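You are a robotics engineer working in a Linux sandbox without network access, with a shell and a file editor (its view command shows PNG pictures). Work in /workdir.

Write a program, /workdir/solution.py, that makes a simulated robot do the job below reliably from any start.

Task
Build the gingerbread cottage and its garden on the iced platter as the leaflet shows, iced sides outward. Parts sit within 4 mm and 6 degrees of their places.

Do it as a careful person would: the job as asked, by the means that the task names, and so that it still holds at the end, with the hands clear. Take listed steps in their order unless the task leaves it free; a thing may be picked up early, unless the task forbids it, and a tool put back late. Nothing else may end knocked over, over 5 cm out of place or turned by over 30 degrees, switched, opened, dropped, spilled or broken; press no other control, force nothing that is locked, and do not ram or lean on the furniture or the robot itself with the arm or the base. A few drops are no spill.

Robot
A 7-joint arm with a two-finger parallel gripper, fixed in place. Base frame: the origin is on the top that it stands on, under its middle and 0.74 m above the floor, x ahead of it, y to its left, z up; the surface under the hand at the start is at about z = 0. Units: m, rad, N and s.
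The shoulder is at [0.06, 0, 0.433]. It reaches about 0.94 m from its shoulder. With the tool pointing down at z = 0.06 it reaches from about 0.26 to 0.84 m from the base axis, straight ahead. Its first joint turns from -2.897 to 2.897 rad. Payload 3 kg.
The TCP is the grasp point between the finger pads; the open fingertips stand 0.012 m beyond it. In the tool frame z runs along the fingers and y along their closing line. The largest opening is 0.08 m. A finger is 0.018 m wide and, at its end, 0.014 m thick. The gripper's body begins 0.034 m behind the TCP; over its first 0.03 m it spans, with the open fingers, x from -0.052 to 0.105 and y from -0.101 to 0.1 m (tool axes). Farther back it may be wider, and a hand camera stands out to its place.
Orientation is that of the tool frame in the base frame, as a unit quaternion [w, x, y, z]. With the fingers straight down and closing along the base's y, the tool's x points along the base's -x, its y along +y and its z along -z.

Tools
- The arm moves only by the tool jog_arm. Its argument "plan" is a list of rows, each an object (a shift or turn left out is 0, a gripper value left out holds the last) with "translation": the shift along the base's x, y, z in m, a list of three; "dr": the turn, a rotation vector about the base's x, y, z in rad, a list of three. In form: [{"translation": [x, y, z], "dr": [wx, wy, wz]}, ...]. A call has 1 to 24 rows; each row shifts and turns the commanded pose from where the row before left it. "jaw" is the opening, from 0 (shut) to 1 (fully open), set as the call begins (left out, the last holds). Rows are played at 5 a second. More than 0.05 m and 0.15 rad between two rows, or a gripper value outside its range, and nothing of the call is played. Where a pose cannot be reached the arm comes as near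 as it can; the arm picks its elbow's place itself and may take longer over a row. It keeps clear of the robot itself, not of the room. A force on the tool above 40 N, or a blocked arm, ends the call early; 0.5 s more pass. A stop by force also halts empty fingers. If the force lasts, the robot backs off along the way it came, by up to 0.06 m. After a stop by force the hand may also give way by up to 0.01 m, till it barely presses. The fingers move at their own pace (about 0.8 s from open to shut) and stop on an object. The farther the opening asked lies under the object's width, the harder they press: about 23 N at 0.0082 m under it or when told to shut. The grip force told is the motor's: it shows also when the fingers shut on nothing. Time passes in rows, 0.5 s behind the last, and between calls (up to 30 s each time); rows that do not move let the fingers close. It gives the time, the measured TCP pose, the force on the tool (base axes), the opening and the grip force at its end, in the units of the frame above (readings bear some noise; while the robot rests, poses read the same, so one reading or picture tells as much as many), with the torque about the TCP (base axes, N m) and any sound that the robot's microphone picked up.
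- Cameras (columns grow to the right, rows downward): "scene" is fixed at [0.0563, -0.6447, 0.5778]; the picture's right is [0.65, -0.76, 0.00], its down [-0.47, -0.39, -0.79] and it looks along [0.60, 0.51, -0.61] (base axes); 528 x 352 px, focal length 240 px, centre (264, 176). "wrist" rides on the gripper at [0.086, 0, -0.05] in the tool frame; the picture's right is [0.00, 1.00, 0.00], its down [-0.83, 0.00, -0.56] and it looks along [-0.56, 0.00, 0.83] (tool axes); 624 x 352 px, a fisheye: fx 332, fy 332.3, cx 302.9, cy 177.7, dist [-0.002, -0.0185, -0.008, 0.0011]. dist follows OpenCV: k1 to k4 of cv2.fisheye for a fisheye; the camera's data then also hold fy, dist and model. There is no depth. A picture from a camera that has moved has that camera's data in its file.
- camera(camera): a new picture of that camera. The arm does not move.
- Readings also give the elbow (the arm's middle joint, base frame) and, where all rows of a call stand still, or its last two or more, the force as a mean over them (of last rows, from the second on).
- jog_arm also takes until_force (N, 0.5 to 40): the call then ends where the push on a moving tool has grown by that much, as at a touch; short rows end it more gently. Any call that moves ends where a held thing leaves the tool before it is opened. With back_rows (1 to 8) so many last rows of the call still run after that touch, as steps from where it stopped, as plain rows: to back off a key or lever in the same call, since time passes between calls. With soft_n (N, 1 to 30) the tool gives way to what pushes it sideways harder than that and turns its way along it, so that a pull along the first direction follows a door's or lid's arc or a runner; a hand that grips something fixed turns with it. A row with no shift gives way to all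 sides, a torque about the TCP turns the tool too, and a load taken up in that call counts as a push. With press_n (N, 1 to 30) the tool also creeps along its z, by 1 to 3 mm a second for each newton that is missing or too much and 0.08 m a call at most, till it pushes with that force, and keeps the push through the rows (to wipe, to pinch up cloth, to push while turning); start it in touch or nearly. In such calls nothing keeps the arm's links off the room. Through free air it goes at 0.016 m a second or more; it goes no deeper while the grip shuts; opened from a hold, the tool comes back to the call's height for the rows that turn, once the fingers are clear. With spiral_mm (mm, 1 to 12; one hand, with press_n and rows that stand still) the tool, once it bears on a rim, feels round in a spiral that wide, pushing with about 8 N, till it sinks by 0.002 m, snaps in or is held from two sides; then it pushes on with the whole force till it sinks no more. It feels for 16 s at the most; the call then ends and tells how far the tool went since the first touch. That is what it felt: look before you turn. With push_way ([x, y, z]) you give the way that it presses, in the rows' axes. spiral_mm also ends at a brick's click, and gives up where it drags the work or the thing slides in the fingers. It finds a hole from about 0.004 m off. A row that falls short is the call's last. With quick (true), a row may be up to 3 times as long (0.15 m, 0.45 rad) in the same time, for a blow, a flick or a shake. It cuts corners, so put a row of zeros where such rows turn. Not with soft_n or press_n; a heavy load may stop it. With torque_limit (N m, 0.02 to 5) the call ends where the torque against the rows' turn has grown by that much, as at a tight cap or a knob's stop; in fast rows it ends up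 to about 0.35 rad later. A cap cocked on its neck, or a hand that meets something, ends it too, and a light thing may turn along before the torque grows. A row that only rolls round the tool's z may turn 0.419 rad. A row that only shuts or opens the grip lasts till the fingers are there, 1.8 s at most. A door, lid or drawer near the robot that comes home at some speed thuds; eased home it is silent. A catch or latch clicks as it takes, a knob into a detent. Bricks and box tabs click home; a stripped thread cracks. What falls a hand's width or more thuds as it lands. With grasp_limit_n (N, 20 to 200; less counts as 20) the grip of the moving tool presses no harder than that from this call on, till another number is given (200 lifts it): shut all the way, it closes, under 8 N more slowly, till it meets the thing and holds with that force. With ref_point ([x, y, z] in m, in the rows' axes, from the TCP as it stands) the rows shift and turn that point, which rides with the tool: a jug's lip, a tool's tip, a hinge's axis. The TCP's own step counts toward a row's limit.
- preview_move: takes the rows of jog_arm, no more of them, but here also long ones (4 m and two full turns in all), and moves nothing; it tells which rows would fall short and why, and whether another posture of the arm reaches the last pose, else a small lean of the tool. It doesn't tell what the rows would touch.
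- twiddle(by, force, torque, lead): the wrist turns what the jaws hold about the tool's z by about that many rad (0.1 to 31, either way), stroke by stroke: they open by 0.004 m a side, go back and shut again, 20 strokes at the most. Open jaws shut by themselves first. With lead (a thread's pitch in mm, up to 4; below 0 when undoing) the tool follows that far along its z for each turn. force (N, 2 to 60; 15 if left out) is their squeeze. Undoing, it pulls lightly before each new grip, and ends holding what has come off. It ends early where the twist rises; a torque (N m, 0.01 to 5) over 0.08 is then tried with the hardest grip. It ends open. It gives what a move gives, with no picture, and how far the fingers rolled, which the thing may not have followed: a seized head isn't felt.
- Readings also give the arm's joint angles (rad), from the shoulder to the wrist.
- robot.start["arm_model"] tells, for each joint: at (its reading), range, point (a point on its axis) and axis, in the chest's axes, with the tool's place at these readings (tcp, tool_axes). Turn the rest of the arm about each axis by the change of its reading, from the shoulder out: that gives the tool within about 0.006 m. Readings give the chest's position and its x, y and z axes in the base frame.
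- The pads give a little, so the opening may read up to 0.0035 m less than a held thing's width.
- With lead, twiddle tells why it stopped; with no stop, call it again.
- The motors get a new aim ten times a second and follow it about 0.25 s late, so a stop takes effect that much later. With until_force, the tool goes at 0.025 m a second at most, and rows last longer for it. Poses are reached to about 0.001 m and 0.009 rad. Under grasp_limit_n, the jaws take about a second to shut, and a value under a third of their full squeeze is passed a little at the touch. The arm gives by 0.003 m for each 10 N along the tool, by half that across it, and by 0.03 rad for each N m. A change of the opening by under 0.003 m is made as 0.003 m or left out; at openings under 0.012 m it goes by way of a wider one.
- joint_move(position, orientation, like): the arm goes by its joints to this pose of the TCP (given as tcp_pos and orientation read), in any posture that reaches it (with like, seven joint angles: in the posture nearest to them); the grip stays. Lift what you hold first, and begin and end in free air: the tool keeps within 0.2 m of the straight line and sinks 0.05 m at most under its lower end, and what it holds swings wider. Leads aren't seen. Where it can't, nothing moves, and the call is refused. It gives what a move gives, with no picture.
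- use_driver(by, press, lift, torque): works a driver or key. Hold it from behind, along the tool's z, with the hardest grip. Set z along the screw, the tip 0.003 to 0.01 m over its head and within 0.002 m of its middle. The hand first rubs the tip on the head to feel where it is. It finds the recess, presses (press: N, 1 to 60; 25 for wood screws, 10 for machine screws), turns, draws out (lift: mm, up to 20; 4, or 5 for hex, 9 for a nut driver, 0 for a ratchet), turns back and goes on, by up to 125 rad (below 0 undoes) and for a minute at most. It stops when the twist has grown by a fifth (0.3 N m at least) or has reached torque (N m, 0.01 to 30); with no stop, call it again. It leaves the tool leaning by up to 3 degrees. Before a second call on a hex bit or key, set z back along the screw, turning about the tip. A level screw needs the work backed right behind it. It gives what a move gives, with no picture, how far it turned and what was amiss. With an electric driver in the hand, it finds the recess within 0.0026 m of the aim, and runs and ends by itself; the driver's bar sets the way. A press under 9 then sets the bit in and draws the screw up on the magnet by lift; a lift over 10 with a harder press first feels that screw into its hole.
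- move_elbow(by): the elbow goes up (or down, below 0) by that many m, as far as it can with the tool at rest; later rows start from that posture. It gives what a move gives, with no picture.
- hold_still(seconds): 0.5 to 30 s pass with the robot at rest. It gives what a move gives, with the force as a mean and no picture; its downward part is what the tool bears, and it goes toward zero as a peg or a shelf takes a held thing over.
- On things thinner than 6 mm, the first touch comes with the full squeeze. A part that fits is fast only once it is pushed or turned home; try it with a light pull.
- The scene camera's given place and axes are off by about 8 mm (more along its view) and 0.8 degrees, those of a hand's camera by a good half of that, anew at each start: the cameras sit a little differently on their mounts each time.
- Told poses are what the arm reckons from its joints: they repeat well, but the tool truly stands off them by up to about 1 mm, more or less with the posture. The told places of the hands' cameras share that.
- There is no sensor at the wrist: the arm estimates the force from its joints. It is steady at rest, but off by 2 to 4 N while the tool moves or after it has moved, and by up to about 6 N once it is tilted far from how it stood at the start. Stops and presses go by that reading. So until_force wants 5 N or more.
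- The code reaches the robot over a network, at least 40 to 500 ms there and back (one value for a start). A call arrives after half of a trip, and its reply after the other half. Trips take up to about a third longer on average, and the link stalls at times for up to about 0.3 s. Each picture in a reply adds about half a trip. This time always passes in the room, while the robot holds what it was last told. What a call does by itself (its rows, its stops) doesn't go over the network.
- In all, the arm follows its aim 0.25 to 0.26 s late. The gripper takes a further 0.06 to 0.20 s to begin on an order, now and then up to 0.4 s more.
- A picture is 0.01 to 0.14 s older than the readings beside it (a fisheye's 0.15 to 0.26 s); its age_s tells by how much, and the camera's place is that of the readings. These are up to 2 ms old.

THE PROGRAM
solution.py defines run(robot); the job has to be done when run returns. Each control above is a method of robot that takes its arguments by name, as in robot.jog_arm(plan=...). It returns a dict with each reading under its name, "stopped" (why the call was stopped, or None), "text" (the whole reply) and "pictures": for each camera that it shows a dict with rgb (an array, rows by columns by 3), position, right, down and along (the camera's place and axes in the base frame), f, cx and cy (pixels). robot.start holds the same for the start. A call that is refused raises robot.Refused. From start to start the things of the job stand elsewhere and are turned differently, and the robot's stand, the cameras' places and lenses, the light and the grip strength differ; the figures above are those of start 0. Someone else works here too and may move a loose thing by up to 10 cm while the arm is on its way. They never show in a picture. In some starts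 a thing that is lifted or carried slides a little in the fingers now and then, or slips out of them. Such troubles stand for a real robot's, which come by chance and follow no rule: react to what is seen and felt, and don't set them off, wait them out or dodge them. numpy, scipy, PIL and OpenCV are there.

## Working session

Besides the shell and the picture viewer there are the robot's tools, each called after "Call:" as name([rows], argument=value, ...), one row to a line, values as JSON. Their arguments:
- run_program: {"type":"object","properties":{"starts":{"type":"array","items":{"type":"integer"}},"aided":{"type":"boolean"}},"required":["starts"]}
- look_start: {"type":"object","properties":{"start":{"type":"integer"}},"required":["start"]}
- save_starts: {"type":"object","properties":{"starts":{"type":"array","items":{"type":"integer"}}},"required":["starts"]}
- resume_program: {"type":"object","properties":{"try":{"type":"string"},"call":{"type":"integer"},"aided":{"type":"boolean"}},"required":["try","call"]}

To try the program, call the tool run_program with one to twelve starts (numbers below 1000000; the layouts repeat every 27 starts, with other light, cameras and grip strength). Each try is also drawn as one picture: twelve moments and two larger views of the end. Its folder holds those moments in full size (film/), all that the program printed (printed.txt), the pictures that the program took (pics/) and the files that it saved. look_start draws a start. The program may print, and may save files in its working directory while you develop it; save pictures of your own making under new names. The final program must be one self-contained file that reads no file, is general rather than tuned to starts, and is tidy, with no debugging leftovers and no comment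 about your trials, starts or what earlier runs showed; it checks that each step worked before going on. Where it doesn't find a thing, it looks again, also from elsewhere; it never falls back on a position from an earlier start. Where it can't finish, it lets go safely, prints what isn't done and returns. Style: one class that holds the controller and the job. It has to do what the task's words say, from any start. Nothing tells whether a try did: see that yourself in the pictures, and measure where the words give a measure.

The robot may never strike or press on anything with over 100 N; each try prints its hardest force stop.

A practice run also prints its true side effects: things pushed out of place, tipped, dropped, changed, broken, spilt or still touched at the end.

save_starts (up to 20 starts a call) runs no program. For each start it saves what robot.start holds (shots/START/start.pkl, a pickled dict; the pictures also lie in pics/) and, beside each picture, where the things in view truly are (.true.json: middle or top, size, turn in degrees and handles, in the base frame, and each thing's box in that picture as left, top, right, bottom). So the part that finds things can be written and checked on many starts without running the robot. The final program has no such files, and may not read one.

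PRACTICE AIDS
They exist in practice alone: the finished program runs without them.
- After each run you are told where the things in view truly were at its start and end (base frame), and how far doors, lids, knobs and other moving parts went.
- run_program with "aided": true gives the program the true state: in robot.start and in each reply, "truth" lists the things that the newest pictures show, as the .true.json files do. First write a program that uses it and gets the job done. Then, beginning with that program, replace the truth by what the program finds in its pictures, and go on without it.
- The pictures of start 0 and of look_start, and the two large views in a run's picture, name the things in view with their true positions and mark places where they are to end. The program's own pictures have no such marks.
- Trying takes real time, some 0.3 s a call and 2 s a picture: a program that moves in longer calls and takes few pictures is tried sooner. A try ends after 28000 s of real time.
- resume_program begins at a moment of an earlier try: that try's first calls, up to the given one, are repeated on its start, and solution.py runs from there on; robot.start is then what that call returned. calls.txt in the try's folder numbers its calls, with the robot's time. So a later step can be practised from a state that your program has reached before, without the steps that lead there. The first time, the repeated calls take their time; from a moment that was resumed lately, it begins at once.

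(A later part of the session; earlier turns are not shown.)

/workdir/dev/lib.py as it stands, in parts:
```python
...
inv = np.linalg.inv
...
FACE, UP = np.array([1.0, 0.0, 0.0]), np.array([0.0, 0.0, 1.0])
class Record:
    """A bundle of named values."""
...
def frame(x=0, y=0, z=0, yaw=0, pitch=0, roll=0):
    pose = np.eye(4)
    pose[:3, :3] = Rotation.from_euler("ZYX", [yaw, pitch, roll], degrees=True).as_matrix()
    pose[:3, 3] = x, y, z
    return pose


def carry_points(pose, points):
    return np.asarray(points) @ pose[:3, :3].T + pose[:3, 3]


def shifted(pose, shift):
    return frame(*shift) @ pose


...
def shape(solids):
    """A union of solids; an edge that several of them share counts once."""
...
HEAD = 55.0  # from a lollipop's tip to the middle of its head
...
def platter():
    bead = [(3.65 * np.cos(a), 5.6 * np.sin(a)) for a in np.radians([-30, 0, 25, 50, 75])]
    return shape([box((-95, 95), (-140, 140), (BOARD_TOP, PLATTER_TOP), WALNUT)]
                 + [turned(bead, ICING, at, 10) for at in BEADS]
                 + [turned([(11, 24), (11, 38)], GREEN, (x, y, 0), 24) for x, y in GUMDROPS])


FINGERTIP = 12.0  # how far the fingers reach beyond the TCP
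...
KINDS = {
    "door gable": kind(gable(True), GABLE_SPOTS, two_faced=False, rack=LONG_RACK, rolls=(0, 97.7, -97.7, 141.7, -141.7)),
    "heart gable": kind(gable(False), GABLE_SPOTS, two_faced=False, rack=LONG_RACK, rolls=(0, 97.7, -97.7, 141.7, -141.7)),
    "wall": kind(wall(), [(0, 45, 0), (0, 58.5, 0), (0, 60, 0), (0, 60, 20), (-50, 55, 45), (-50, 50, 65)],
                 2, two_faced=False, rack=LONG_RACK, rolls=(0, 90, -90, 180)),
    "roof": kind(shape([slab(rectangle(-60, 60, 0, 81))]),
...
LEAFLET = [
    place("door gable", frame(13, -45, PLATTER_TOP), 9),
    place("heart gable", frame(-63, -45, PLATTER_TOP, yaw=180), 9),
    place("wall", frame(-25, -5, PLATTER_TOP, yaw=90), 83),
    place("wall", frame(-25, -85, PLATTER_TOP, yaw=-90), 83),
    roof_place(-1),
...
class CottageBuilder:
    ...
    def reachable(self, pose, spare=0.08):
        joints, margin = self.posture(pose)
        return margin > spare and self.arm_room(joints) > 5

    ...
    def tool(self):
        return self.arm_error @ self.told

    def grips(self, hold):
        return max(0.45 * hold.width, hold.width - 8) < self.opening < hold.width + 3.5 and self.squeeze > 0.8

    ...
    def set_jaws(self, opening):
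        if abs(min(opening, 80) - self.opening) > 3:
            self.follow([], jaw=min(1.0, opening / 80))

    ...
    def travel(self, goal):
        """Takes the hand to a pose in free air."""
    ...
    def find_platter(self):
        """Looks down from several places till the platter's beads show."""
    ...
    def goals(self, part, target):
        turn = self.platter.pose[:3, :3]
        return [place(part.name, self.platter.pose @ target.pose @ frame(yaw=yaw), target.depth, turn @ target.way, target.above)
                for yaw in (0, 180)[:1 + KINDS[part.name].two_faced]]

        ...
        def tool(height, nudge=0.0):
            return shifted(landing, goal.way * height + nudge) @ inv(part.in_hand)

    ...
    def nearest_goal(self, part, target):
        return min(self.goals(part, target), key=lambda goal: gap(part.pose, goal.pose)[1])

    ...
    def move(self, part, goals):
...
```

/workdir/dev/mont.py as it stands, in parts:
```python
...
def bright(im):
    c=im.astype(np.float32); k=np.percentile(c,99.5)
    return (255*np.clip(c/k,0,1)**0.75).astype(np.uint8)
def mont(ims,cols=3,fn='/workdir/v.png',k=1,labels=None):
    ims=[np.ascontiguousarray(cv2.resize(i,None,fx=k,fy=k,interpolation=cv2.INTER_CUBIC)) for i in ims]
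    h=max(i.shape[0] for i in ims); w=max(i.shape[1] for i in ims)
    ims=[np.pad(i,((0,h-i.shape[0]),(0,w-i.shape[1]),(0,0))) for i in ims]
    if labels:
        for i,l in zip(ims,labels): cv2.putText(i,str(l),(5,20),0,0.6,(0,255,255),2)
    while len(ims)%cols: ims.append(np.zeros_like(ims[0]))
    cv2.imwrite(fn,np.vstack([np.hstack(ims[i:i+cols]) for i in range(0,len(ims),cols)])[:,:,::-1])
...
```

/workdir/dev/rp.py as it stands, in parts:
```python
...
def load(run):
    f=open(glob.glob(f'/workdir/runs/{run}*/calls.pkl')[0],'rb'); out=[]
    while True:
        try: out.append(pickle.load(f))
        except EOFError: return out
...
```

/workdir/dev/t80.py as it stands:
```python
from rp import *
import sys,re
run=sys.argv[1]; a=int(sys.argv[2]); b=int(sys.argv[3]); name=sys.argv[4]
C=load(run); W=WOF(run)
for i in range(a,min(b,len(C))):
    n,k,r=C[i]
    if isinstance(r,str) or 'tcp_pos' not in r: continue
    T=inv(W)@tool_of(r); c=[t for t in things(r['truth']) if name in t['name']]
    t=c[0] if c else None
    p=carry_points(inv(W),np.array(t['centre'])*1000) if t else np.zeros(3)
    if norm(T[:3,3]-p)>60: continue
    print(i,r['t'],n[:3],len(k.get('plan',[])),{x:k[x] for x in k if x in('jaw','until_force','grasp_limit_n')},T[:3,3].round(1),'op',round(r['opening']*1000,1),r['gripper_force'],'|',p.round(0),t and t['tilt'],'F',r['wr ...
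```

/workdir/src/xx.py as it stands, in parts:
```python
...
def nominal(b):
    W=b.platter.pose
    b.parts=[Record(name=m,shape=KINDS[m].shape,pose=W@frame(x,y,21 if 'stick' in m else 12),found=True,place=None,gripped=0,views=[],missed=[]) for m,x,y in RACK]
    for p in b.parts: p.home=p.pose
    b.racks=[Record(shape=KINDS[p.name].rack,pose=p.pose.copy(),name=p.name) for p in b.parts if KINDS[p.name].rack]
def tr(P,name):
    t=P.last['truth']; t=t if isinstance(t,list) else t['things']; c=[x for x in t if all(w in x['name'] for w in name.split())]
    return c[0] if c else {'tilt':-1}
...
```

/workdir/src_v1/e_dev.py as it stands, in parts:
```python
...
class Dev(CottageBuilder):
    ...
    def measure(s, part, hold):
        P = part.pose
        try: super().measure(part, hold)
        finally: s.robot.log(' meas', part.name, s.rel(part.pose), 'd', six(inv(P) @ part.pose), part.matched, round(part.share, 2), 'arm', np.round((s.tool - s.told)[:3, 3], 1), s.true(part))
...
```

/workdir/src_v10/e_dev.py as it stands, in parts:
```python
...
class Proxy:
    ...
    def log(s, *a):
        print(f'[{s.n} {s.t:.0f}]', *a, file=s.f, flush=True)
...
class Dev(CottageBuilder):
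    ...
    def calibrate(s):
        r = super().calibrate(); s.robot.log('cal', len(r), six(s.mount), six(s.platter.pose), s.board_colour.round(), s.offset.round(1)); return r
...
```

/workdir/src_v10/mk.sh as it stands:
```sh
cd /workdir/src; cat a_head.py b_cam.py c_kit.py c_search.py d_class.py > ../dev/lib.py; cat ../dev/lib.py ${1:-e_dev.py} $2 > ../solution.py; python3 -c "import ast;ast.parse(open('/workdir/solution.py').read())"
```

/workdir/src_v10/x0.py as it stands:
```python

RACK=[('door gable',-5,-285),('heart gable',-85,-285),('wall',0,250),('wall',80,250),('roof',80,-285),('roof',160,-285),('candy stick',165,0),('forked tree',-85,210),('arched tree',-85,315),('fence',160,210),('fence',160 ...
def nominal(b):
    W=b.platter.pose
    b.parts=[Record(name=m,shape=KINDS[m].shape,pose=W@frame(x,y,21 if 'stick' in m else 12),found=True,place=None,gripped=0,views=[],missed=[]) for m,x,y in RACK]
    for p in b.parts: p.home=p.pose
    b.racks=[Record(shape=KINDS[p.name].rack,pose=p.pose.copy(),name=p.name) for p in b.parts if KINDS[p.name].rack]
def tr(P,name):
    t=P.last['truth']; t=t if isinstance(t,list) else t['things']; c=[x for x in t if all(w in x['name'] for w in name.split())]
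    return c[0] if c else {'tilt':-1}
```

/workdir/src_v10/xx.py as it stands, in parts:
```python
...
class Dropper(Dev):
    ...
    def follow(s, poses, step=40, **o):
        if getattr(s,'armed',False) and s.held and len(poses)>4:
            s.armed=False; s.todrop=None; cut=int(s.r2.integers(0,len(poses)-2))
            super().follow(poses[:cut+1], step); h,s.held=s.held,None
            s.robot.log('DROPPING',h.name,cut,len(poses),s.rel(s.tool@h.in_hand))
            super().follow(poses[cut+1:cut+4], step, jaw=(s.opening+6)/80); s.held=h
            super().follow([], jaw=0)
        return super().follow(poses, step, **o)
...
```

```bash
cd /workdir; ls -la src/x[1-9].py | awk '{print $8,$9}'; for r in 033 034 035; do for d in runs/$r*; do echo $d $(grep -c TRIAL $d/log.txt); done; done; grep -h TRIAL runs/033_start122/log.txt | head -12 | cut -c1-160; grep -h TRIAL runs/034_start115/log.txt | head -8 | cut -c1-160;  grep -h TRIAL runs/035_start115/log.txt | head -5 | cut -c1-160; cat src/x8.py src/x9.py | cut -c1-220
```

```text
00:42 src/x1.py
01:00 src/x2.py
02:05 src/x3.py
02:11 src/x4.py
02:54 src/x5.py
17:39 src/x6.py
07:55 src/x7.py
09:56 src/x8.py
14:11 src/x9.py
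runs/033_start108 34
runs/033_start112 4
runs/033_start115 36
runs/033_start122 35
runs/033_start130 7
runs/034_start108 15
runs/034_start112 22
runs/034_start115 17
runs/034_start117 18
runs/035_start108 18
runs/035_start112 20
runs/035_start115 19
runs/035_start130 19
[51 96] TRIAL 39 F -0.0 0.0 | 0.8 1.5 0 1 | -0.4 0.3 1.4 -0.0 | 0.6 0.5 -0.3 0.1 -0.1 | 6.5 9.0 | (0, 0, 1) (0, -1, 1) (0, 0, 1) (0, 0, 1)
[75 136] TRIAL 62 F -0.0 0.0 | 0.3 1.5 0 2 | -0.0 0.1 1.4 0.1 | -0.0 0.0 -0.1 0.1 -0.0 | 6.3 8.4 | (0, -1, 0) (11, -1, 5) (11, -1, 5) (11, -1, 5)
[103 181] TRIAL 86 R -11.2 0.3 | 0.3 1.5 -1.1 3 | 0.3 -0.7 1.2 0.1 | 0.3 -1.0 0.4 0.1 -0.2 | 6.1 8.0 | (1, -1, -1) (2, 0, -2) (13, 5, -2) (13, 5, -2)
[131 227] TRIAL 114 R 5.1 12.1 | 0.8 1.5 1.6 3 | -0.1 1.5 1.5 -0.3 | 0.3 2.2 -0.1 -0.1 -0.2 | 5.9 7.8 | (0, 0, 2) (0, 0, 2) (0, 0, 2) (0, 0, 2)
[153 266] TRIAL 142 F -0.0 0.0 | 0.8 1.5 0 0 | 0.1 0.2 1.9 -0.0 | 0.2 0.3 -0.2 -0.0 -0.1 | 5.9 7.8 | (0, 0, 0) (0, 0, 0) (0, 0, 0) (0, 0, 0)
[176 304] TRIAL 164 F -0.0 0.0 | 0.3 1.5 0 1 | 0.4 -0.2 1.4 0.0 | 0.7 -0.0 -0.2 0.0 -0.0 | 5.9 7.8 | (0, 0, 1) (0, 1, 1) (1, 0, 1) (1, 0, 1)
[198 342] TRIAL 187 F -0.0 0.0 | 0.8 1.5 0 0 | 0.1 0.0 1.3 0.1 | 0.0 0.1 -0.5 0.1 -0.0 | 5.9 7.8 | (0, 0, 1) (11, 0, 6) (11, 0, 6) (11, 0, 6)
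[226 389] TRIAL 209 R -9.8 -1.0 | 0.3 1.5 1.1 3 | 0.0 0.6 1.5 -0.4 | 0.6 0.6 -0.1 -0.0 -0.2 | 5.9 7.8 | (0, 0, 1) (0, 0, 1) (0, 0, 1) (0, 0, 1)
[248 427] TRIAL 237 F -0.0 0.0 | 0.8 1.5 0 0 | 0.2 0.1 2.2 -0.0 | -0.0 -0.0 -0.5 0.2 0.1 | 5.9 7.8 | (0, 0, -1) (11, 0, 5) (11, 0, 5) (11, 0, 5)
[276 474] TRIAL 259 R -12.0 0.5 | 1.5 2.8 -1.1 3 | -0.4 -1.0 1.5 -0.1 | 0.0 -1.2 -0.6 -0.2 0.4 | 5.9 9.7 | (2, 0, -1) (10, 1, -4) (10, 1, -4) (10, 1, -4)
[304 519] TRIAL 287 R 9.5 1.6 | 0.3 1.5 1.6 3 | -0.0 1.2 1.4 -0.1 | -0.3 1.4 0.5 -0.1 -0.1 | 5.9 7.8 | (1, 0, 2) (0, 0, 1) (0, 0, 1) (0, 0, 1)
[326 556] TRIAL 315 F -0.0 0.0 | 1.5 2.8 0 0 | -0.3 -0.1 2.1 -0.0 | 0.1 -0.1 -0.2 -0.0 -0.1 | 5.9 9.7 | (0, 0, 0) (0, 0, 0) (0, 0, 0) (0, 0, 0)
[51 84] TRIAL 3.5 1.0 0.6 20.0 | 0.1 0.9 -0.1 | 6.5 | 4 4 4 4 | 4.0 4.0 -0.0
[80 303] TRIAL 1.5 0.4 1.3 1.5 | 0.5 -0.1 -0.1 | 6.1 | 2 3 3 3 3 | 2.9 3.0 1.0
[103 337] TRIAL 1.5 1.0 0.6 20.0 | -0.0 -0.1 -0.2 | 5.9 | 2 11 11 11 | 11.9 -6.0 -10.0
[132 557] TRIAL 1.5 1.0 1.3 1.5 | 0.4 0.0 -0.4 | 5.9 | 1 2 2 2 2 | 1.7 2.0 0.0
[164 786] TRIAL 2.5 0.4 1.3 2.8 | -0.1 -0.1 -1.0 | 5.9 | 4 4 4 4 4 | 3.5 4.0 -0.0
[187 822] TRIAL 1.5 1.0 1.3 1.5 | 0.2 -0.7 -0.2 | 5.9 | 1 0 0 0 | 0.6 1.0 0.0
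[210 857] TRIAL 1.5 1.0 1.3 1.5 | 0.1 0.6 0.0 | 5.9 | 1 11 11 11 | 9.6 10.0 -0.0
[233 892] TRIAL 1.5 1.0 0.6 1.5 | 0.2 -0.5 -0.8 | 5.9 | 4 10 10 10 | 12.5 12.0 -1.0
[52 86] TRIAL 2.5 0.3 2.6 1.9 | -0.4 -0.2 0.2 | 6.5 | 2 3 6 12 | 13 2 F
[79 133] TRIAL 2.5 0.8 3.6 0.0 | 0.1 0.2 -0.2 | 6.5 | 2 3 3 12 | 13 -1 
[103 170] TRIAL 1.0 0.8 2.6 1.5 | -0.4 0.2 -0.2 | 6.1 | 1 0 4 13 | 13 5 
[127 208] TRIAL 1.0 0.3 2.6 1.3 | 0.1 -0.1 -0.4 | 5.9 | 1 10 10 10 | 4 -8 
[151 245] TRIAL 1.0 0.8 3.6 1.3 | 0.4 0.4 -0.1 | 5.9 | 1 0 5 14 | 13 5 

def run(robot):
    np.set_printoptions(suppress=True, linewidth=200); P = Proxy(robot); b = Dev(P)
    b.find_platter(); b.calibrate(); nominal(b); rng=np.random.default_rng(int(abs(b.mount[0,3])*1e4))
    modes=[(26,0,20),(13,0,20),(13,6.6,20),(13,5.6,20),(13,4,20),(13,6.6,200),(13,5.6,200),(26,6.6,20),(26,5,20),(20,6.2,200)]
    order=rng.permutation(len(modes))
    for k,i in enumerate([0,1,4,5,2,3,7,8,9,10]):
        part=b.parts[i]; pre,ask,lim=modes[order[k]]
        try:
            hold=b.holds(part,part.pose)[0]; tool=part.pose@hold.pose
            b.set_jaws(26); b.travel(tool@frame(z=-35)); b.follow([tool],5,until_force=10); out=[]
            for n in range(6):
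                b.follow([],jaw=pre/80); b.follow([],jaw=ask/80,grasp_limit_n=lim); o=(b.opening,b.squeeze); b.follow([])
                out.append(f"{o[0]:.1f}/{o[1]:.0f}>{b.opening:.1f}/{b.squeeze:.0f}")
                if b.opening<5.6: break
            P.log('MODE',pre,ask,lim,part.name[:6],' '.join(out))
            b.follow([],jaw=20/80); b.follow([tool@frame(z=-35)],8)
        except (Stuck,Dropped,IndexError) as e: P.log('TROUBLE',repr(e))

def run(robot):
    np.set_printoptions(suppress=True, linewidth=200); P = Proxy(robot); b = Dev(P)
    b.find_platter(); b.calibrate(); nominal(b); rng=np.random.default_rng(int(abs(b.mount[0,3])*1e4)); t0=time.time()
    for k in ('yellow lollipop','pink lollipop'): KINDS[k].grips=KINDS[k].grips[:2]
    fails=0; k=11; n=0; W=b.platter.pose; spot=0
    def T():
        t=tr(P,part.name); return t['tilt']
    while time.time()-t0<1300 and fails<5 and P.n<1250:
        part=b.parts[k]
        try:
            if not part.found:
                t=tr(P,part.name); h=G@frame(z=8); z=unit(np.array(t['centre'])*1000-h[:3,3])
                if t['tilt']>25 or z[2]<.9: break
                x=unit(np.cross(h[:3,1],z)); h[:3,:3]=np.array([x,np.cross(z,x),z]).T; part.pose=h@frame(z=-8); part.found=True
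            target=LEAFLET[11+spot]; G=W@target.pose
            goals=[place(part.name,G@frame(yaw=y),14) for y in (0,180)]
            hold,goal=b.plan(part,goals); b.measure(part,hold); lean=b.rel(part.pose)[3:5]; b.pick(part,hold); o0=b.opening; n+=1
            press=.6; cage=float(rng.choice([1.5,2.8])); th=float(rng.choice([1.,2.5])); pre=float(rng.choice([.3,.8])); H=float(rng.choice([2.6,3.6])); s=rng.choice([-1,1])
            tool=lambda h: shifted(goal.pose,UP*h)@inv(part.in_hand)
            rest=lambda h,x=0: shifted(goal.pose@frame(x)@frame(s*pre,0,RIM,pitch=s*th)@frame(z=-RIM),UP*h)@inv(part.in_hand)
            b.travel(tool(25)); i=P.n+1; b.register([b.look()]); b.follow([tool(17)],5); b.follow([tool(2)],2,until_force=10)
            b.follow([rest(1.5)],1); b.follow([rest(-press)],1); e=six(inv(rest(0)@part.in_hand)@b.tool@part.in_hand); r=[T()]
            b.held=None; b.follow([],jaw=(o0+cage)/80); b.follow([]); r.append(T()); gp=b.opening-o0-.6
            d=H+gp/2-(pre+43*np.radians(th)); b.follow([rest(0,s*d)],.4); r.append(T())
            b.follow([],jaw=26/80); part.pose=b.tool@part.in_hand; b.follow([b.tool@frame(z=-35)],8); r.append(T())
            try: b.measure(part,hold)
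            finally:
                m=np.degrees(np.arccos(part.pose[2,2])).round(1); ax=np.degrees(goal.pose[:3,:2].T@part.pose[:3,2])*[s,1]
                P.log('TRIAL',th,pre,H,round(gp,1),'|',round(e[0]*s,1),*e[1:3],'|',round(o0,1),'|',*r,'|',*ax.round().astype(int),'F' if n==1 else '')
            part.views=[]
        except (Stuck,Dropped) as e:
            P.log('TROUBLE',repr(e)); fails+=1
            if b.held: break
```

```bash
cd /workdir; cat > src/x17.py <<'E'

def run(robot):
    np.set_printoptions(suppress=True, linewidth=200); P = Proxy(robot); b = Dev(P)
    b.find_platter(); b.calibrate(); nominal(b); rng=np.random.default_rng(int(abs(b.mount[0,3])*1e4)); t0=time.time()
    fails=0; k=11; W=b.platter.pose; part=b.parts[k]; G=W@LEAFLET[11].pose
    def T(): return tr(P,part.name)['tilt']
    def Cn(): return carry_points(inv(G),np.array(tr(P,part.name)['centre'])*1000).round(0)
    def Y():
        t=tr(P,part.name); return round((t['yaw']-np.degrees(np.arctan2(W[1,0],W[0,0]))+45)%90-45)
    b.move(part,b.goals(part,LEAFLET[11])); o0=P.last['opening']
    goal=b.nearest_goal(part,LEAFLET[11])
    R=next(R for R in (G@h.pose for h in KINDS[part.name].grips[:2]) if b.reachable(R,.2))
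    hold=Record(pose=inv(goal.pose)@R)
    def at(xyz,turn=0):
        M=frame(yaw=turn)@R; M[:3,3]=carry_points(G,xyz)+FINGERTIP*UP; return M
    def head(): return carry_points(inv(G)@part.pose,HEAD*UP)
    def myyaw():
        M=inv(G)@part.pose; return (np.degrees(np.arctan2(M[1,0]-M[0,1],M[0,0]+M[1,1]) if M[0,0]>0 else np.arctan2(-M[1,0]+M[0,1],-M[0,0]-M[1,1]))+90)%180-90
    def err(end): return (carry_points(inv(G),b.tool[:3,3])-end-FINGERTIP*UP).round(1)
    def stroke(to,press,lift,turn=0,steps=0):
        M=inv(G)@part.pose; top=carry_points(M,part.shape.corners)[:,2].max()
        start=np.r_[carry_points(M,68*UP)[:2],top]; r=[]
        b.set_jaws(0); b.travel(at(start+12*UP,turn))
        end=np.r_[to,68-press]
        b.follow([at(start+2*UP,turn),at(start-press*UP,turn),at((start-press*UP+end)/2+.25*(68-top)*UP,turn/2),at(end)],2); r.append((T(),Cn(),err(end)))
        if steps:
            b.follow([at(end+1.2*UP)],1); r.append((T(),Cn(),err(end)))
            b.aim=b.told
        b.follow([shifted(b.aim,(press+3)*UP)],lift); r.append((T(),err(end)))
        return r
    b.measure(part,hold); part.views=[]
    while time.time()-t0<800 and fails<3 and P.n<800:
        try:
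            h=head()[:2]; y0=Y(); ym=myyaw()
            if abs(y0)>35 or T()>25: break
            if T()<7:
                a=np.radians(rng.choice([0,90,180,270])+rng.normal(0,25)); stroke(12*np.array([np.cos(a),np.sin(a)]),1.5,2); H=None
            else:
                H=float(rng.choice([.1,.18,.26])); press=2.5; lift=float(rng.choice([.5,1.5])); steps=int(rng.integers(2))
                res=stroke(-h*H,press,lift,ym*.8,steps)
            b.measure(part,hold); part.views=[]
            if H is not None: P.log('TRIAL',H,lift,steps,*res,'| from',h.round(1),y0,round(ym),'to',head()[:2].round(1),Y(),'OK' if T()<6 else '')
        except (Stuck,Dropped) as e:
            P.log('TROUBLE',repr(e)); fails+=1
            if b.held or not part.found: break
E
cat src/x0.py src/x17.py > src/xx.py; sh src/mk.sh e_dev.py xx.py
```

```text
(no output)
```

Call:
run_program(starts=[311,319], aided=true)

```text
start 311: the program ran to its end; ended at 153 s after 67 calls; force stops 0; side effects: none; picture: runs/053_start311/film.png
truly, at the start (base frame, m): gingerbread door gable middle [0.515, -0.05, 0.071], turned 90.0 degrees; gingerbread heart gable middle [0.435, -0.05, 0.071], turned 90.0 degrees; gingerbread wall middle [0.52, 0.485, 0.045], turned 90.0 degrees; gingerbread wall middle [0.6, 0.485, 0.045], turned 90.0 degrees; gingerbread roof middle [0.6, -0.05, 0.053], turned 90.0 degrees; gingerbread roof middle [0.68, -0.05, 0.053], turned 90.0 degrees; striped candy stick middle [0.685, 0.235, 0.027], turned 179.0 degrees; forked gingerbread tree middle [0.435, 0.445, 0.056], turned 90.0 degrees; arched gingerbread tree middle [0.435, 0.55, 0.056], turned 90.0 degrees; gingerbread fence middle [0.68, 0.445, 0.031], turned 90.0 degrees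; gingerbread fence middle [0.68, 0.55, 0.031], turned 90.0 degrees; yellow flower lollipop middle [0.52, 0.595, 0.046], turned 90.0 degrees; pink flower lollipop middle [0.6, 0.595, 0.046], turned 90.0 degrees; iced platter middle [0.52, 0.235, 0.025], turned 90.0 degrees; green pastry board middle [0.56, 0.235, 0.014], turned 90.0 degrees; gingerbread cottage leaflet middle [0.248, 0.228, 0.133], turned 93.0 degrees
truly, at the end (base frame, m): gingerbread door gable middle [0.515, -0.05, 0.071], turned 90.0 degrees; gingerbread heart gable middle [0.435, -0.05, 0.071], turned 90.0 degrees; gingerbread wall middle [0.52, 0.485, 0.045], turned 90.0 degrees; gingerbread wall middle [0.6, 0.485, 0.045], turned 90.0 degrees; gingerbread roof middle [0.6, -0.05, 0.053], turned 90.0 degrees; gingerbread roof middle [0.68, -0.05, 0.053], turned 90.0 degrees; striped candy stick middle [0.685, 0.235, 0.027], turned 179.0 degrees; forked gingerbread tree middle [0.435, 0.445, 0.056], turned 90.0 degrees; gingerbread fence middle [0.68, 0.445, 0.031], turned 90.0 degrees; gingerbread fence middle [0.68, 0.55, 0.031], turned 90.0 degrees; yellow flower lollipop middle [0.578, 0.316, 0.057], turned 71.0 degrees; iced platter middle [0.52, 0.235, 0.025], turned 90.0 degrees; green pastry board middle [0.56, 0.235, 0.014], turned 90.0 degrees; gingerbread cottage leaflet middle [0.248, 0.228, 0.133], turned 93.0 degrees

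start 319: the program crashed; ended at 63 s after 34 calls; force stops 0; side effects: none; picture: runs/053_start319/film.png
truly, at the start (base frame, m): gingerbread door gable middle [0.465, -0.05, 0.071], turned 90.0 degrees; gingerbread heart gable middle [0.385, -0.05, 0.071], turned 90.0 degrees; gingerbread wall middle [0.47, 0.485, 0.045], turned 90.0 degrees; gingerbread wall middle [0.55, 0.485, 0.045], turned 90.0 degrees; gingerbread roof middle [0.55, -0.05, 0.053], turned 90.0 degrees; gingerbread roof middle [0.63, -0.05, 0.053], turned 90.0 degrees; striped candy stick middle [0.635, 0.235, 0.027], turned 179.0 degrees; forked gingerbread tree middle [0.385, 0.445, 0.056], turned 90.0 degrees; arched gingerbread tree middle [0.385, 0.55, 0.056], turned 90.0 degrees; gingerbread fence middle [0.63, 0.445, 0.031], turned 90.0 degrees; gingerbread fence middle [0.63, 0.55, 0.031], turned 90.0 degrees; yellow flower lollipop middle [0.47, 0.595, 0.046], turned 90.0 degrees; pink flower lollipop middle [0.55, 0.595, 0.046], turned 90.0 degrees; iced platter middle [0.47, 0.235, 0.025], turned 90.0 degrees; green pastry board middle [0.51, 0.235, 0.014], turned 90.0 degrees; gingerbread cottage leaflet middle [0.222, 0.248, 0.133], turned 91.0 degrees
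truly, at the end (base frame, m): gingerbread door gable middle [0.465, -0.05, 0.071], turned 90.0 degrees; gingerbread heart gable middle [0.385, -0.05, 0.071], turned 90.0 degrees; gingerbread wall middle [0.47, 0.485, 0.045], turned 90.0 degrees; gingerbread wall middle [0.55, 0.485, 0.045], turned 90.0 degrees; gingerbread roof middle [0.55, -0.05, 0.053], turned 90.0 degrees; gingerbread roof middle [0.63, -0.05, 0.053], turned 90.0 degrees; striped candy stick middle [0.635, 0.235, 0.027], turned 179.0 degrees; forked gingerbread tree middle [0.385, 0.445, 0.056], turned 90.0 degrees; arched gingerbread tree middle [0.385, 0.55, 0.056], turned 90.0 degrees; gingerbread fence middle [0.63, 0.445, 0.031], turned 90.0 degrees; gingerbread fence middle [0.63, 0.55, 0.031], turned 90.0 degrees; yellow flower lollipop middle [0.461, 0.402, 0.015], turned -53.0 degrees; pink flower lollipop middle [0.55, 0.595, 0.046], turned 90.0 degrees; iced platter middle [0.47, 0.235, 0.025], turned 90.0 degrees; green pastry board middle [0.51, 0.235, 0.014], turned 90.0 degrees; gingerbread cottage leaflet middle [0.222, 0.248, 0.133], turned 91.0 degrees
Traceback (most recent call last):
  File "solution.py", line 1610, in run
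    b.move(part,b.goals(part,LEAFLET[11])); o0=P.last['opening']
    ~~~~~~^^^^^^^^^^^^^^^^^^^^^^^^^^^^^^^^
  File "solution.py", line 1436, in move
    self.put(part, goal)
    ~~~~~~~~^^^^^^^^^^^^
  File "solution.py", line 1362, in put
    self.travel(tool(height))
    ~~~~~~~~~~~^^^^^^^^^^^^^^
  File "solution.py", line 932, in travel
    if (self.held or abs(change).max() < 0.8) and self.slide_to(goal, change[0] + change[2] - change[6]):
                                                  ~~~~~~~~~~~~~^^^^^^^^^^^^^^^^^^^^^^^^^^^^^^^^^^^^^^^^^
  File "solution.py", line 882, in slide_to
    self.follow(self.route(self.tool, goal, spin), 20 if self.held else 40)
    ~~~~~~~~~~~^^^^^^^^^^^^^^^^^^^^^^^^^^^^^^^^^^^^^^^^^^^^^^^^^^^^^^^^^^^^
  File "solution.py", line 870, in follow
    if not all(self.act(self.robot.jog_arm, plan=rows[i:i + 24], **options) for i in range(0, len(rows), 24)):
           ~~~^^^^^^^^^^^^^^^^^^^^^^^^^^^^^^^^^^^^^^^^^^^^^^^^^^^^^^^^^^^^^^^^^^^^^^^^^^^^^^^^^^^^^^^^^^^^^^^
  File "solution.py", line 870, in <genexpr>
    if not all(self.act(self.robot.jog_arm, plan=rows[i:i + 24], **options) for i in range(0, len(rows), 24)):
               ~~~~~~~~^^^^^^^^^^^^^^^^^^^^^^^^^^^^^^^^^^^^^^^^^^^^^^^^^^^^
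  File "solution.py", line 856, in act
    raise Dropped("it slipped from the fingers")
<run_path>.Dropped: it slipped from the fingers
```

```bash
cd /workdir; for d in runs/053*; do echo $d; grep -h "TRIAL\|TROUBLE" $d/log.txt | sed 's/array//g; s/TRIAL//; s/[][(),]//g; s/  */ /g; s/\. / /g' | cut -c1-200; done
```

```text
runs/053_start311
58 122 0.1 1.5 0 3 -0 2 32 0.6 -0.3 0.1 17 0.5 0.3 6 | from 13.8 -4.5 -1 2 to -12.7 3.9 -11 
67 152 TROUBLE Stuck'the yellow lollipop is not where it was'
runs/053_start319
```

```bash
cd /workdir; ls runs | tail -22 | tr '\n' ' '; for d in runs/043* runs/044* runs/045* runs/046*; do echo; echo $d; grep -v " cal \| meas " $d/log.txt | cut -c1-330 | head -14; done
```

```text
043_start321 044_start302 044_start304 044_start308 044_start319 045_start302 045_start308 045_start319 046_start302 046_start308 047_start308 047_start319 048_start308 048_start319 049_start302 049_start319 050_start302 050_start319 051_start302 052_start302 053_start311 053_start319 
runs/043_start300
[40 61] AIR 7.6:7.0/0 7.3:8.1/0 7:8.3/0 7.6:6.8/0 7.3:7.3/0 7:6.8/0
[71 108] STOP jog_arm stopped in row 3: the held thing left the tool; the commanded pose is now the measured one [-0.5, 0.7, 0.5] []
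[75 114] WALL 200 8.2:7.8/2 7.9:8.1/0 7.9:8.1/0 7.6:8.1/0 7.6:8.1/0 7.3:8.1/0 7.3:8.1/0 7.0:7.8/5 7.0:7.3/4(10.9/0) 6.7:7.3/2
[113 190] WALL 20 8.2:8.8/0 7.9:8.1/1 7.9:8.1/0 7.6:7.8/2 7.6:8.1/0 7.3:7.8/3 7.3:8.3/0(14.3/0) 7.0:7.5/5 7.0:8.6/0 6.7:7.3/26
[144 259] LOLLI yell 6.8/20 6.2/24 5.7/20 5.7/19 5.7/23 5.5/20 5.2/20
[170 301] LOLLI pink 7.0/20 7.0/22 6.5/28 6.0/31 6.0/21 6.0/19 6.0/19

runs/043_start302
[39 65] AIR 7.6:7.7/0 7.3:7.6/0 7:7.9/0 7.6:7.7/0 7.3:7.6/0 7:7.0/0
[74 117] WALL 200 8.2:8.3/0 7.9:8.5/0 7.9:8.8/0 7.6:7.9/1 7.6:7.9/0 7.3:8.1/0 7.3:8.1/0 7.0:7.2/4 7.0:7.2/4 6.7:7.2/4
[109 172] WALL 20 8.2:8.5/0 7.9:8.6/0 7.9:7.9/2 7.6:8.5/0 7.6:7.9/3 7.3:7.9/0(11.2/0) 7.3:7.6/2 7.0:7.4/6 7.0:7.6/5 6.7:7.7/0
[117 188] LOLLI yell 5.0/20
[125 204] LOLLI pink 4.3/20

runs/043_start308
[39 60] AIR 7.6:6.7/0 7.3:7.4/0 7:8.6/0 7.6:7.5/0 7.3:7.0/0 7:7.8/0
[74 112] WALL 200 8.2:8.0/1 7.9:8.0/0 7.9:8.0/0 7.6:8.0/0 7.6:8.0/0 7.3:8.2/0 7.3:8.2/0 7.0:7.7/7 7.0:6.7/0 6.7:7.7/0
[114 195] WALL 20 8.2:9.3/0(10.7/0) 7.9:8.6/0 7.9:7.8/2 7.6:7.8/1 7.6:8.0/1 7.3:8.6/0 7.3:7.4/0 7.0:8.6/0 7.0:8.2/0 6.7:8.3/0
[133 244] LOLLI yell 6.1/18 5.1/17 4.5/17
[156 285] LOLLI pink 5.8/17 5.0/16 4.5/17 4.2/18 4.0/18 3.8/19

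runs/043_start311
[39 71] AIR 7.6:7.0/0 7.3:7.8/0 7:7.4/0 7.6:6.9/0 7.3:7.6/0 7:7.1/0
[74 133] WALL 200 8.2:8.4/0 7.9:8.8/0 7.9:7.8/1 7.6:8.0/0 7.6:8.0/0 7.3:8.0/0 7.3:8.0/0 7.0:7.7/6 7.0:7.0/2 6.7:6.9/3
[115 226] WALL 20 8.2:9.9/0 7.9:8.0/1 7.9:8.0/0 7.6:8.0/1 7.6:7.8/3 7.3:7.8/2 7.3:7.4/0(6.9/24) 7.0:7.1/0 7.0:7.6/0 6.7:7.1/1(8.5/0)
[133 276] LOLLI yell 5.5/23 4.6/20

runs/043_start319
[39 60] AIR 7.6:7.6/0 7.3:7.0/0 7:6.4/0 7.6:6.7/0 7.3:7.6/0 7:7.3/0
[74 116] WALL 200 8.2:8.4/0 7.9:9.0/0 7.9:7.8/1 7.6:8.1/0 7.6:8.1/0 7.3:7.3/1(12.0/0) 7.3:7.3/2 7.0:7.3/3 7.0:7.3/3 6.7:7.3/2
[102 161] STOP jog_arm stopped in row 3: the held thing left the tool; the commanded pose is now the measured one [-0.6, 1.0, 1.2] []
[109 173] WALL 20 8.2:8.7/0 7.9:8.4/0 7.9:8.1/0(10.1/0) 7.6:8.1/0 7.6:8.1/0 7.3:8.1/0 7.3:8.4/0(13.2/0) 7.0:7.6/0(9.5/0) 7.0:7.8/0(9.0/0) 6.7:7.6/0(6.7/31)
[126 203] LOLLI yell 6.7/18 5.3/19 4.8/19 4.5/20
[143 232] LOLLI pink 5.6/20 4.5/18 4.5/22 3.9/19

runs/043_start321
[40 66] AIR 7.6:7.5/0 7.3:6.9/0 7:7.8/0 7.6:7.7/0 7.3:7.4/0 7:6.8/0
[75 124] WALL 200 8.2:8.3/2 7.9:8.3/0 7.9:8.6/0 7.6:7.7/2 7.6:7.9/1 7.3:7.6/0(6.8/23) 7.3:7.4/1 7.0:7.3/1 7.0:7.2/2 6.7:7.2/3
[116 213] WALL 20 8.2:7.9/0 7.9:7.9/0 7.9:8.0/1 7.6:8.0/0 7.6:8.0/0 7.3:7.3/1 7.3:8.6/0 7.0:6.8/2 7.0:7.5/0 6.7:6.8/2
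[134 260] LOLLI yell 5.8/18 5.0/21

runs/044_start302
[50 85] LOLLI yell 7.7/2>5.6/20 9.0/0>4.3/20 8.3/0>3.8/21 7.6/0>3.8/20 7.4/0>3.8/22
[100 166] LOLLI pink 6.9:7.6/0 6.7:7.6/0 6.4:5.8/0 6.2:7.4/0* 5.9:7.4/0 5.7:7.4/0 5.4:5.8/3 5.2:5.6/3* | 5.2:3.6/32* | 5.2:5.2/0 4.9:4.1/0 4.7:4.7/0

runs/044_start304
[51 101] LOLLI yell 7.9/2>7.0/21 7.8/0>7.0/22 7.8/0>7.0/22 8.0/0>7.0/21 7.6/0>7.0/23
[101 202] LOLLI pink 6.9:7.4/0 6.7:7.0/0 6.4:7.0/1 6.2:6.6/2 5.9:6.6/3 | 5.9:6.5/4 | 5.9:7.1/0 5.7:6.6/3 5.4:6.5/4 | 5.4:6.5/4 | 5.4:6.5/4 | 5.4:5.6/29 | 5.4:6.2/2 5.2:6.1/4 | 5.2:6.0/6 |

runs/044_start308
[50 79] LOLLI yell 9.1/0>6.7/20 9.1/0>6.6/19 9.3/0>6.6/18 9.1/0>6.6/19 9.1/0>6.6/19
[105 175] LOLLI pink 6.9:7.7/4 | 6.9:5.9/26* | 6.9:6.6/0* 6.7:6.7/0 6.4:6.2/3* 6.2:6.4/2 5.9:7.4/0 5.7:5.0/35 | 5.7:6.2/0* 5.4:5.6/0 5.2:5.8/0 4.9:5.4/0 4.7:5.1/0

runs/044_start319
[50 77] LOLLI yell 9.2/0>5.3/18 9.2/0>4.8/19 7.3/0>4.8/20 7.3/0>4.8/20 7.3/0>4.8/20
[99 150] LOLLI pink 6.9:5.9/22 | 6.9:7.6/0 6.7:7.3/0 6.4:6.4/0 6.2:6.2/1 5.9:7.0/0 5.7:4.5/31* | 5.7:6.2/0* 5.4:5.6/0 5.2:4.8/1 4.9:5.9/0 4.7:4.8/1

runs/045_start302
[34 70] RIM 19.1/16 17.8/18 17.8/17 17.6/19
[41 97] TW -0.1 -1 t: 97.4 tcp_pos: [0.754, 0.1584, 0.0696] orientation: [-0.002, 0.996, -0.089, -0.002] wrist_force: [0.7, 2.1, -0.2] mean force: [0.71, 2.11, -0.18] wrist_torque: [-0.22, 0.04, -0.05] opening: 0.0122 gripper_force: 0.2 joint angles: [-0.211, 1.173, 0.569, 1.358, -0.733, 0.827, -2.382] elbow: [0.38, -0.0231, 0.4
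[42 99] 12.200000000000001 0.2
[43 104] TW 0.1 -1 t: 103.5 tcp_pos: [0.7541, 0.1583, 0.0696] orientation: [-0.002, 0.99, -0.139, -0.001] wrist_force: [0.3, 0.6, -0.3] mean force: [0.45, 0.56, -0.24] wrist_torque: [0.01, 0.19, -0.06] opening: 0.0108 gripper_force: 0.1 joint angles: [-0.202, 1.166, 0.553, 1.361, -0.716, 0.819, -2.288] elbow: [0.38, -0.0209, 0.4
[44 105] 10.8 0.1
[45 110] TW -0.5 -1 t: 109.9 tcp_pos: [0.7543, 0.1588, 0.0697] orientation: [-0.002, 0.994, 0.11, 0.0] wrist_force: [-0.4, 2.2, -1.0] mean force: [-0.23, 2.26, -1.13] wrist_torque: [-0.22, 0.01, -0.05] opening: 0.0106 gripper_force: 0.1 joint angles: [-0.222, 1.18, 0.586, 1.356, -0.757, 0.834, -2.768] elbow: [0.3809, -0.0262, 0.
[46 111] 10.6 0.1

runs/045_start308
[34 62] RIM 22.6/16 22.2/17 22.2/18 22.2/17
[41 92] TW -0.1 -1 t: 91.6 tcp_pos: [0.5191, 0.5451, 0.07] orientation: [0.002, 0.954, 0.3, 0.0] wrist_force: [0.2, -1.4, -0.1] mean force: [0.22, -1.36, -0.14] wrist_torque: [0.03, 0.08, -0.01] opening: 0.0131 gripper_force: 0.2 joint angles: [0.319, 1.264, 0.757, 1.335, -0.967, 0.925, -2.436] elbow: [0.345, 0.1541, 0.4708] che
[42 93] 13.100000000000001 0.0
[43 98] TW 0.1 -1 t: 97.7 tcp_pos: [0.5191, 0.545, 0.0699] orientation: [0.002, 0.968, 0.252, 0.0] wrist_force: [-0.4, -0.2, 1.5] mean force: [-0.42, -0.2, 1.48] wrist_torque: [0.1, 0.03, 0.03] opening: 0.0131 gripper_force: 0.0 joint angles: [0.326, 1.258, 0.745, 1.335, -0.951, 0.918, -2.342] elbow: [0.344, 0.1549, 0.4731] ches
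[44 99] 13.100000000000001 0.1
[45 104] TW -0.5 -1 t: 104.1 tcp_pos: [0.52, 0.5448, 0.0695] orientation: [0.001, 0.876, 0.483, 0.002] wrist_force: [-0.5, -1.3, 1.8] mean force: [-0.51, -1.3, 1.47] wrist_torque: [0.05, -0.03, 0.08] opening: 0.0122 gripper_force: 0.1 joint angles: [0.332, 1.251, 0.735, 1.339, -0.941, 0.909, -2.843] elbow: [0.3437, 0.156, 0.474]
[46 105] 12.200000000000001 0.0

runs/045_start319
[34 62] RIM 21.0/18 20.2/17 19.9/18 19.9/18
[41 80] STOP twiddle the force on the tool passed its limit at 40 N (the readings are from after the stop); the commanded pose is now the measured one [-2.0, 0.5, 0.7] []
[41 80] TW -0.1 -1 t: 79.5 tcp_pos: [0.4692, 0.5952, 0.0684] orientation: [-0.001, 0.705, 0.709, -0.001] wrist_force: [-2.0, 0.5, 0.7] mean force: [-1.78, -0.31, 3.57] wrist_torque: [0.06, -0.2, 0.03] opening: 0.0056 gripper_force: 18.9 joint angles: [0.452, 1.279, 0.735, 1.276, -0.923, 0.932, -3.342] elbow: [0.3241, 0.1901, 0.4
[42 81] 5.6 18.8
[43 83] UP 5.6 19.5 true [ -0. 359.  72.] y90.0 t0

runs/046_start302

runs/046_start308grep: runs/046_start302/log.txt: No such file or directory
grep: runs/046_start308/log.txt: No such file or directory
```

```bash
cd /workdir; for d in runs/036_start2 runs/036_start9; do echo $d; grep -h "TRIAL\|INSERT" $d/log.txt | sed 's/TRIAL//; s/[][(),]//g; s/  */ /g; s/\. / /g' | cut -d' ' -f3- | cut -c1-100; done | head -64
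```

```text
runs/036_start2
INSERT 1 0
2.0 y 0.6 10 13 14 14 14 | from -1.7 -7.3 0 to -11.3 -1 5 
4.4 x 1.0 13 0 13 13 13 | from -11.3 -1 5 to 10.4 2 1 
3.6 x 0.9 13 11 10 10 10 | from 10.4 2 1 to -5 7 -3 
2.0 y -0.3 10 13 14 14 14 | from -5 7 -3 to -11.8 1.8 -7 
2.0 x -0.1 13 3 2 2 2 | from -11.8 1.8 -7 to 2.9 -0.2 0 OK
2.0 y -0.0 10 13 13 13 13 | from 5 -5.9 0 to 10.9 0.3 -3 
2.0 x -0.4 12 4 10 10 10 | from 10.9 0.3 -3 to -2.2 8 -2 
4.4 y 0.4 10 14 14 14 14 | from -2.2 8 -2 to -11.7 1.8 -8 
2.0 x -0.9 13 3 2 2 2 | from -11.7 1.8 -8 to 2.7 0.5 0 OK
3.6 x 0.2 12 11 10 10 10 | from -9.5 -4.8 1 to 3.3 -7.5 -3 
2.8 y 0.1 10 14 13 13 13 | from 3.3 -7.5 -3 to 10.2 2.6 -6 
2.8 x -0.1 13 10 10 10 10 | from 10.2 2.6 -6 to -2.9 8.3 -7 
2.8 y -1.3 10 14 13 13 13 | from -2.9 8.3 -7 to -10.2 1.1 -9 
4.4 x 0.2 11 10 11 11 11 | from -10.2 1.1 -9 to 6.4 -6.3 -4 
4.4 x 0.2 11 11 10 10 10 | from 6.4 -6.3 -4 to -3.8 -7 2 
4.4 y -0.1 10 14 14 14 14 | from -3.8 -7 2 to -11.4 -1.3 8 
2.0 x 0.5 12 6 10 10 10 | from -11.4 -1.3 8 to 3.7 -7.2 -2 
3.6 y -0.5 10 14 13 13 13 | from 3.7 -7.2 -2 to 10 3.2 -3 
4.4 x 0.5 13 11 10 10 10 | from 10 3.2 -3 to -5 7.1 -7 
2.0 y 0.0 10 14 13 13 13 | from -5 7.1 -7 to -11.4 0.2 -9 
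2.0 x 0.2 13 3 10 10 10 | from -11.4 0.2 -9 to 3.3 -7.7 -2 
2.8 y -1.2 10 14 13 13 13 | from 3.3 -7.7 -2 to 10.7 1.5 -5 
3.6 x -0.3 13 2 13 13 13 | from 10.7 1.5 -5 to -10.6 -0.9 1 
3.6 x 0.6 12 11 10 10 10 | from -10.6 -0.9 1 to 5.4 -6.6 -5 
4.4 y 0.1 10 13 13 13 13 | from 5.4 -6.6 -5 to 9.8 3.6 -7 
2.0 x 0.1 12 10 10 10 10 | from 9.8 3.6 -7 to -3 8.2 -9 
4.4 y -0.8 10 13 13 14 14 | from -3 8.2 -9 to -11.5 0.6 -8 
4.4 x 0.3 12 10 11 11 11 | from -11.5 0.6 -8 to 6.7 6.1 4 
2.0 x -0.8 11 10 10 10 10 | from 6.7 6.1 4 to -1.5 8.9 -1 
runs/036_start9
INSERT 0 1
2.8 x 0.8 13 3 10 10 10 | from 11.3 1.9 0 to -4.3 7.3 -3 
2.0 y -0.3 10 13 14 14 14 | from -4.3 7.3 -3 to -10.8 2.5 -8 
```

```bash
cd /workdir/dev; export OMP_NUM_THREADS=1; cat ../runs/053_start311/log.txt | cut -c1-200; python3 - <<'E'
from rp import *
C=load('053_start311')
idx=[i for i,c in enumerate(C) if c[0]=='camera'][-6:]
ims=[]
for i in idx:
    im=bright(C[i][2]['pictures']['wrist']['rgb'])[::-1,::-1]
    ims.append(im)
mont(ims,3,k=1,labels=idx)
print(idx)
E
python3 t80.py 053_start311 40 70 yellow; sed -n 1,20p mont.py
```

```text
[21 40] cal 5 [-7.5  2.3  0.8 -0.1 -0.5 -0.1] [519.2 234.5  -0.1  -0.   -0.   -0. ] [82. 89. 74.] [-0.  -0.6  0.1]
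[21 40] plan yellow lollipop grip [ 0.  0. 57.] [ 0.  0. -1.] [1. 0. 0.] goal [60. 75. 24.  0.  0.  0.] 0.2
[29 54]  meas yellow lollipop [  0.1 360.2  12.    0.    0.   -0.2] d [ 0.1  0.2  0.   0.   0.  -0.2] 73 0.7 arm [-0.2 -0.2 -0. ] true [  1. 360.  46.] y90.0 t0
[41 88]  release [60.3 75.1 24.2 -0.2 -0.2 -0.3] arm [-0.3  0.   0. ] 368 0.79 true [61. 75. 58.] y90.0 t0
[50 102]  meas yellow lollipop [56.7 76.1 24.   6.2 18.1  2.2] d [-3.7  1.  -0.2  6.4 18.3  2.6] 54 0.48 arm [-0.3  0.  -0.1] true [68. 73. 57.] y89.0 t16
[58 122]  meas yellow lollipop [ 62.6  74.2  24.   -5.1 -16.1   0.5] d [  5.5  -2.    2.  -11.7 -34.   -1.6] 48 0.48 arm [-0.2 -0.2  0.2] true [53. 77. 57.] y79.0 t17
[58 122] TRIAL 0.1 1.5 0 (3, array([-0.,  2., 32.]), array([ 0.6, -0.3,  0.1])) (17, array([0.5, 0.3, 6. ])) | from [13.8 -4.5] -1 2 to [-12.7   3.9] -11 
[67 152]  meas yellow lollipop [ 62.6  74.2  24.   -5.1 -16.1   0.5] d [0. 0. 0. 0. 0. 0.] 35 0.27 arm [-0.2  0.1  0.1] true [59. 81. 57.] y71.0 t13
[67 152] TROUBLE Stuck('the yellow lollipop is not where it was')
[48, 50, 56, 58, 65, 67]
40 86.2 jog 11 {'until_force': 10} [59.7 74.6 91.3] op 5.2 19.8 | [60. 74. 69.] 0 F [-1.7, 0.2, 1.1] 
41 88.5 jog 7 {'until_force': 10} [59.6 75.5 81.2] op 5.2 19.3 | [60. 75. 58.] 0 F [-1.3, -1.7, 2.1] 
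42 90.0 jog 3 {} [59.5 75.1 80.8] op 5.2 19.6 | [60. 75. 58.] 1 F [0.6, -0.6, 2.9] 
43 91.4 jog 3 {'jaw': 0.1} [59.7 75.  79.7] op 8.4 0.2 | [60. 74. 58.] 2 F [-0.2, 0.2, 0.0] 
44 92.9 jog 3 {} [59.7 75.  79.7] op 8.4 0.0 | [60. 74. 58.] 2 F [-0.2, 0.4, -0.1] 
45 94.7 jog 3 {'jaw': 0.40750000000000003} [59.7 75.  79.7] op 32.3 0.1 | [66. 74. 57.] 14 F [-0.5, 0.4, -0.1] 
52 109.1 jog 8 {} [ 77.7  69.2 112.9] op 0.0 27.6 | [67. 73. 57.] 16 F [0.9, -0.5, -0.2] 
53 114.3 jog 22 {} [ 58.7  75.2 101.4] op 0.0 28.1 | [59. 77. 56.] 3 F [1.6, -1.0, 3.6] 
54 116.2 jog 5 {} [ 58.6  75.8 107.3] op 0.0 27.9 | [52. 77. 57.] 17 F [0.4, -1.7, -0.3] 
59 125.9 jog 10 {} [ 43.2  80.  113.5] op 0.0 28.3 | [52. 77. 57.] 17 F [0.2, 0.0, 0.5] 
60 130.7 jog 20 {} [ 63.   74.2 101.7] op 0.0 27.7 | [61. 74. 56.] 1 F [0.5, 0.2, 3.4] 
61 132.6 jog 5 {} [ 62.5  73.8 106.3] op 0.0 28.6 | [58. 81. 57.] 13 F [-0.3, 0.2, 0.5] 
import pickle,cv2,numpy as np,sys
def bright(im):
    c=im.astype(np.float32); k=np.percentile(c,99.5)
    return (255*np.clip(c/k,0,1)**0.75).astype(np.uint8)
def mont(ims,cols=3,fn='/workdir/v.png',k=1,labels=None):
    ims=[np.ascontiguousarray(cv2.resize(i,None,fx=k,fy=k,interpolation=cv2.INTER_CUBIC)) for i in ims]
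    h=max(i.shape[0] for i in ims); w=max(i.shape[1] for i in ims)
    ims=[np.pad(i,((0,h-i.shape[0]),(0,w-i.shape[1]),(0,0))) for i in ims]
    if labels:
        for i,l in zip(ims,labels): cv2.putText(i,str(l),(5,20),0,0.6,(0,255,255),2)
    while len(ims)%cols: ims.append(np.zeros_like(ims[0]))
    cv2.imwrite(fn,np.vstack([np.hstack(ims[i:i+cols]) for i in range(0,len(ims),cols)])[:,:,::-1])
if __name__=='__main__':
    S=pickle.load(open(sys.argv[1],'rb')); idx=eval(sys.argv[2]); 
    cols=int(sys.argv[3]) if len(sys.argv)>3 else 3; k=float(sys.argv[4]) if len(sys.argv)>4 else 1
    mont([bright(list(S[i][1]['pictures'].values())[0]['rgb'][::-1,::-1]) for i in idx],cols,k=k,labels=[f'{i} {S[i][0]}' for i in idx],fn=sys.argv[5] if len(sys.argv)>5 else '/workdir/v.png')
```

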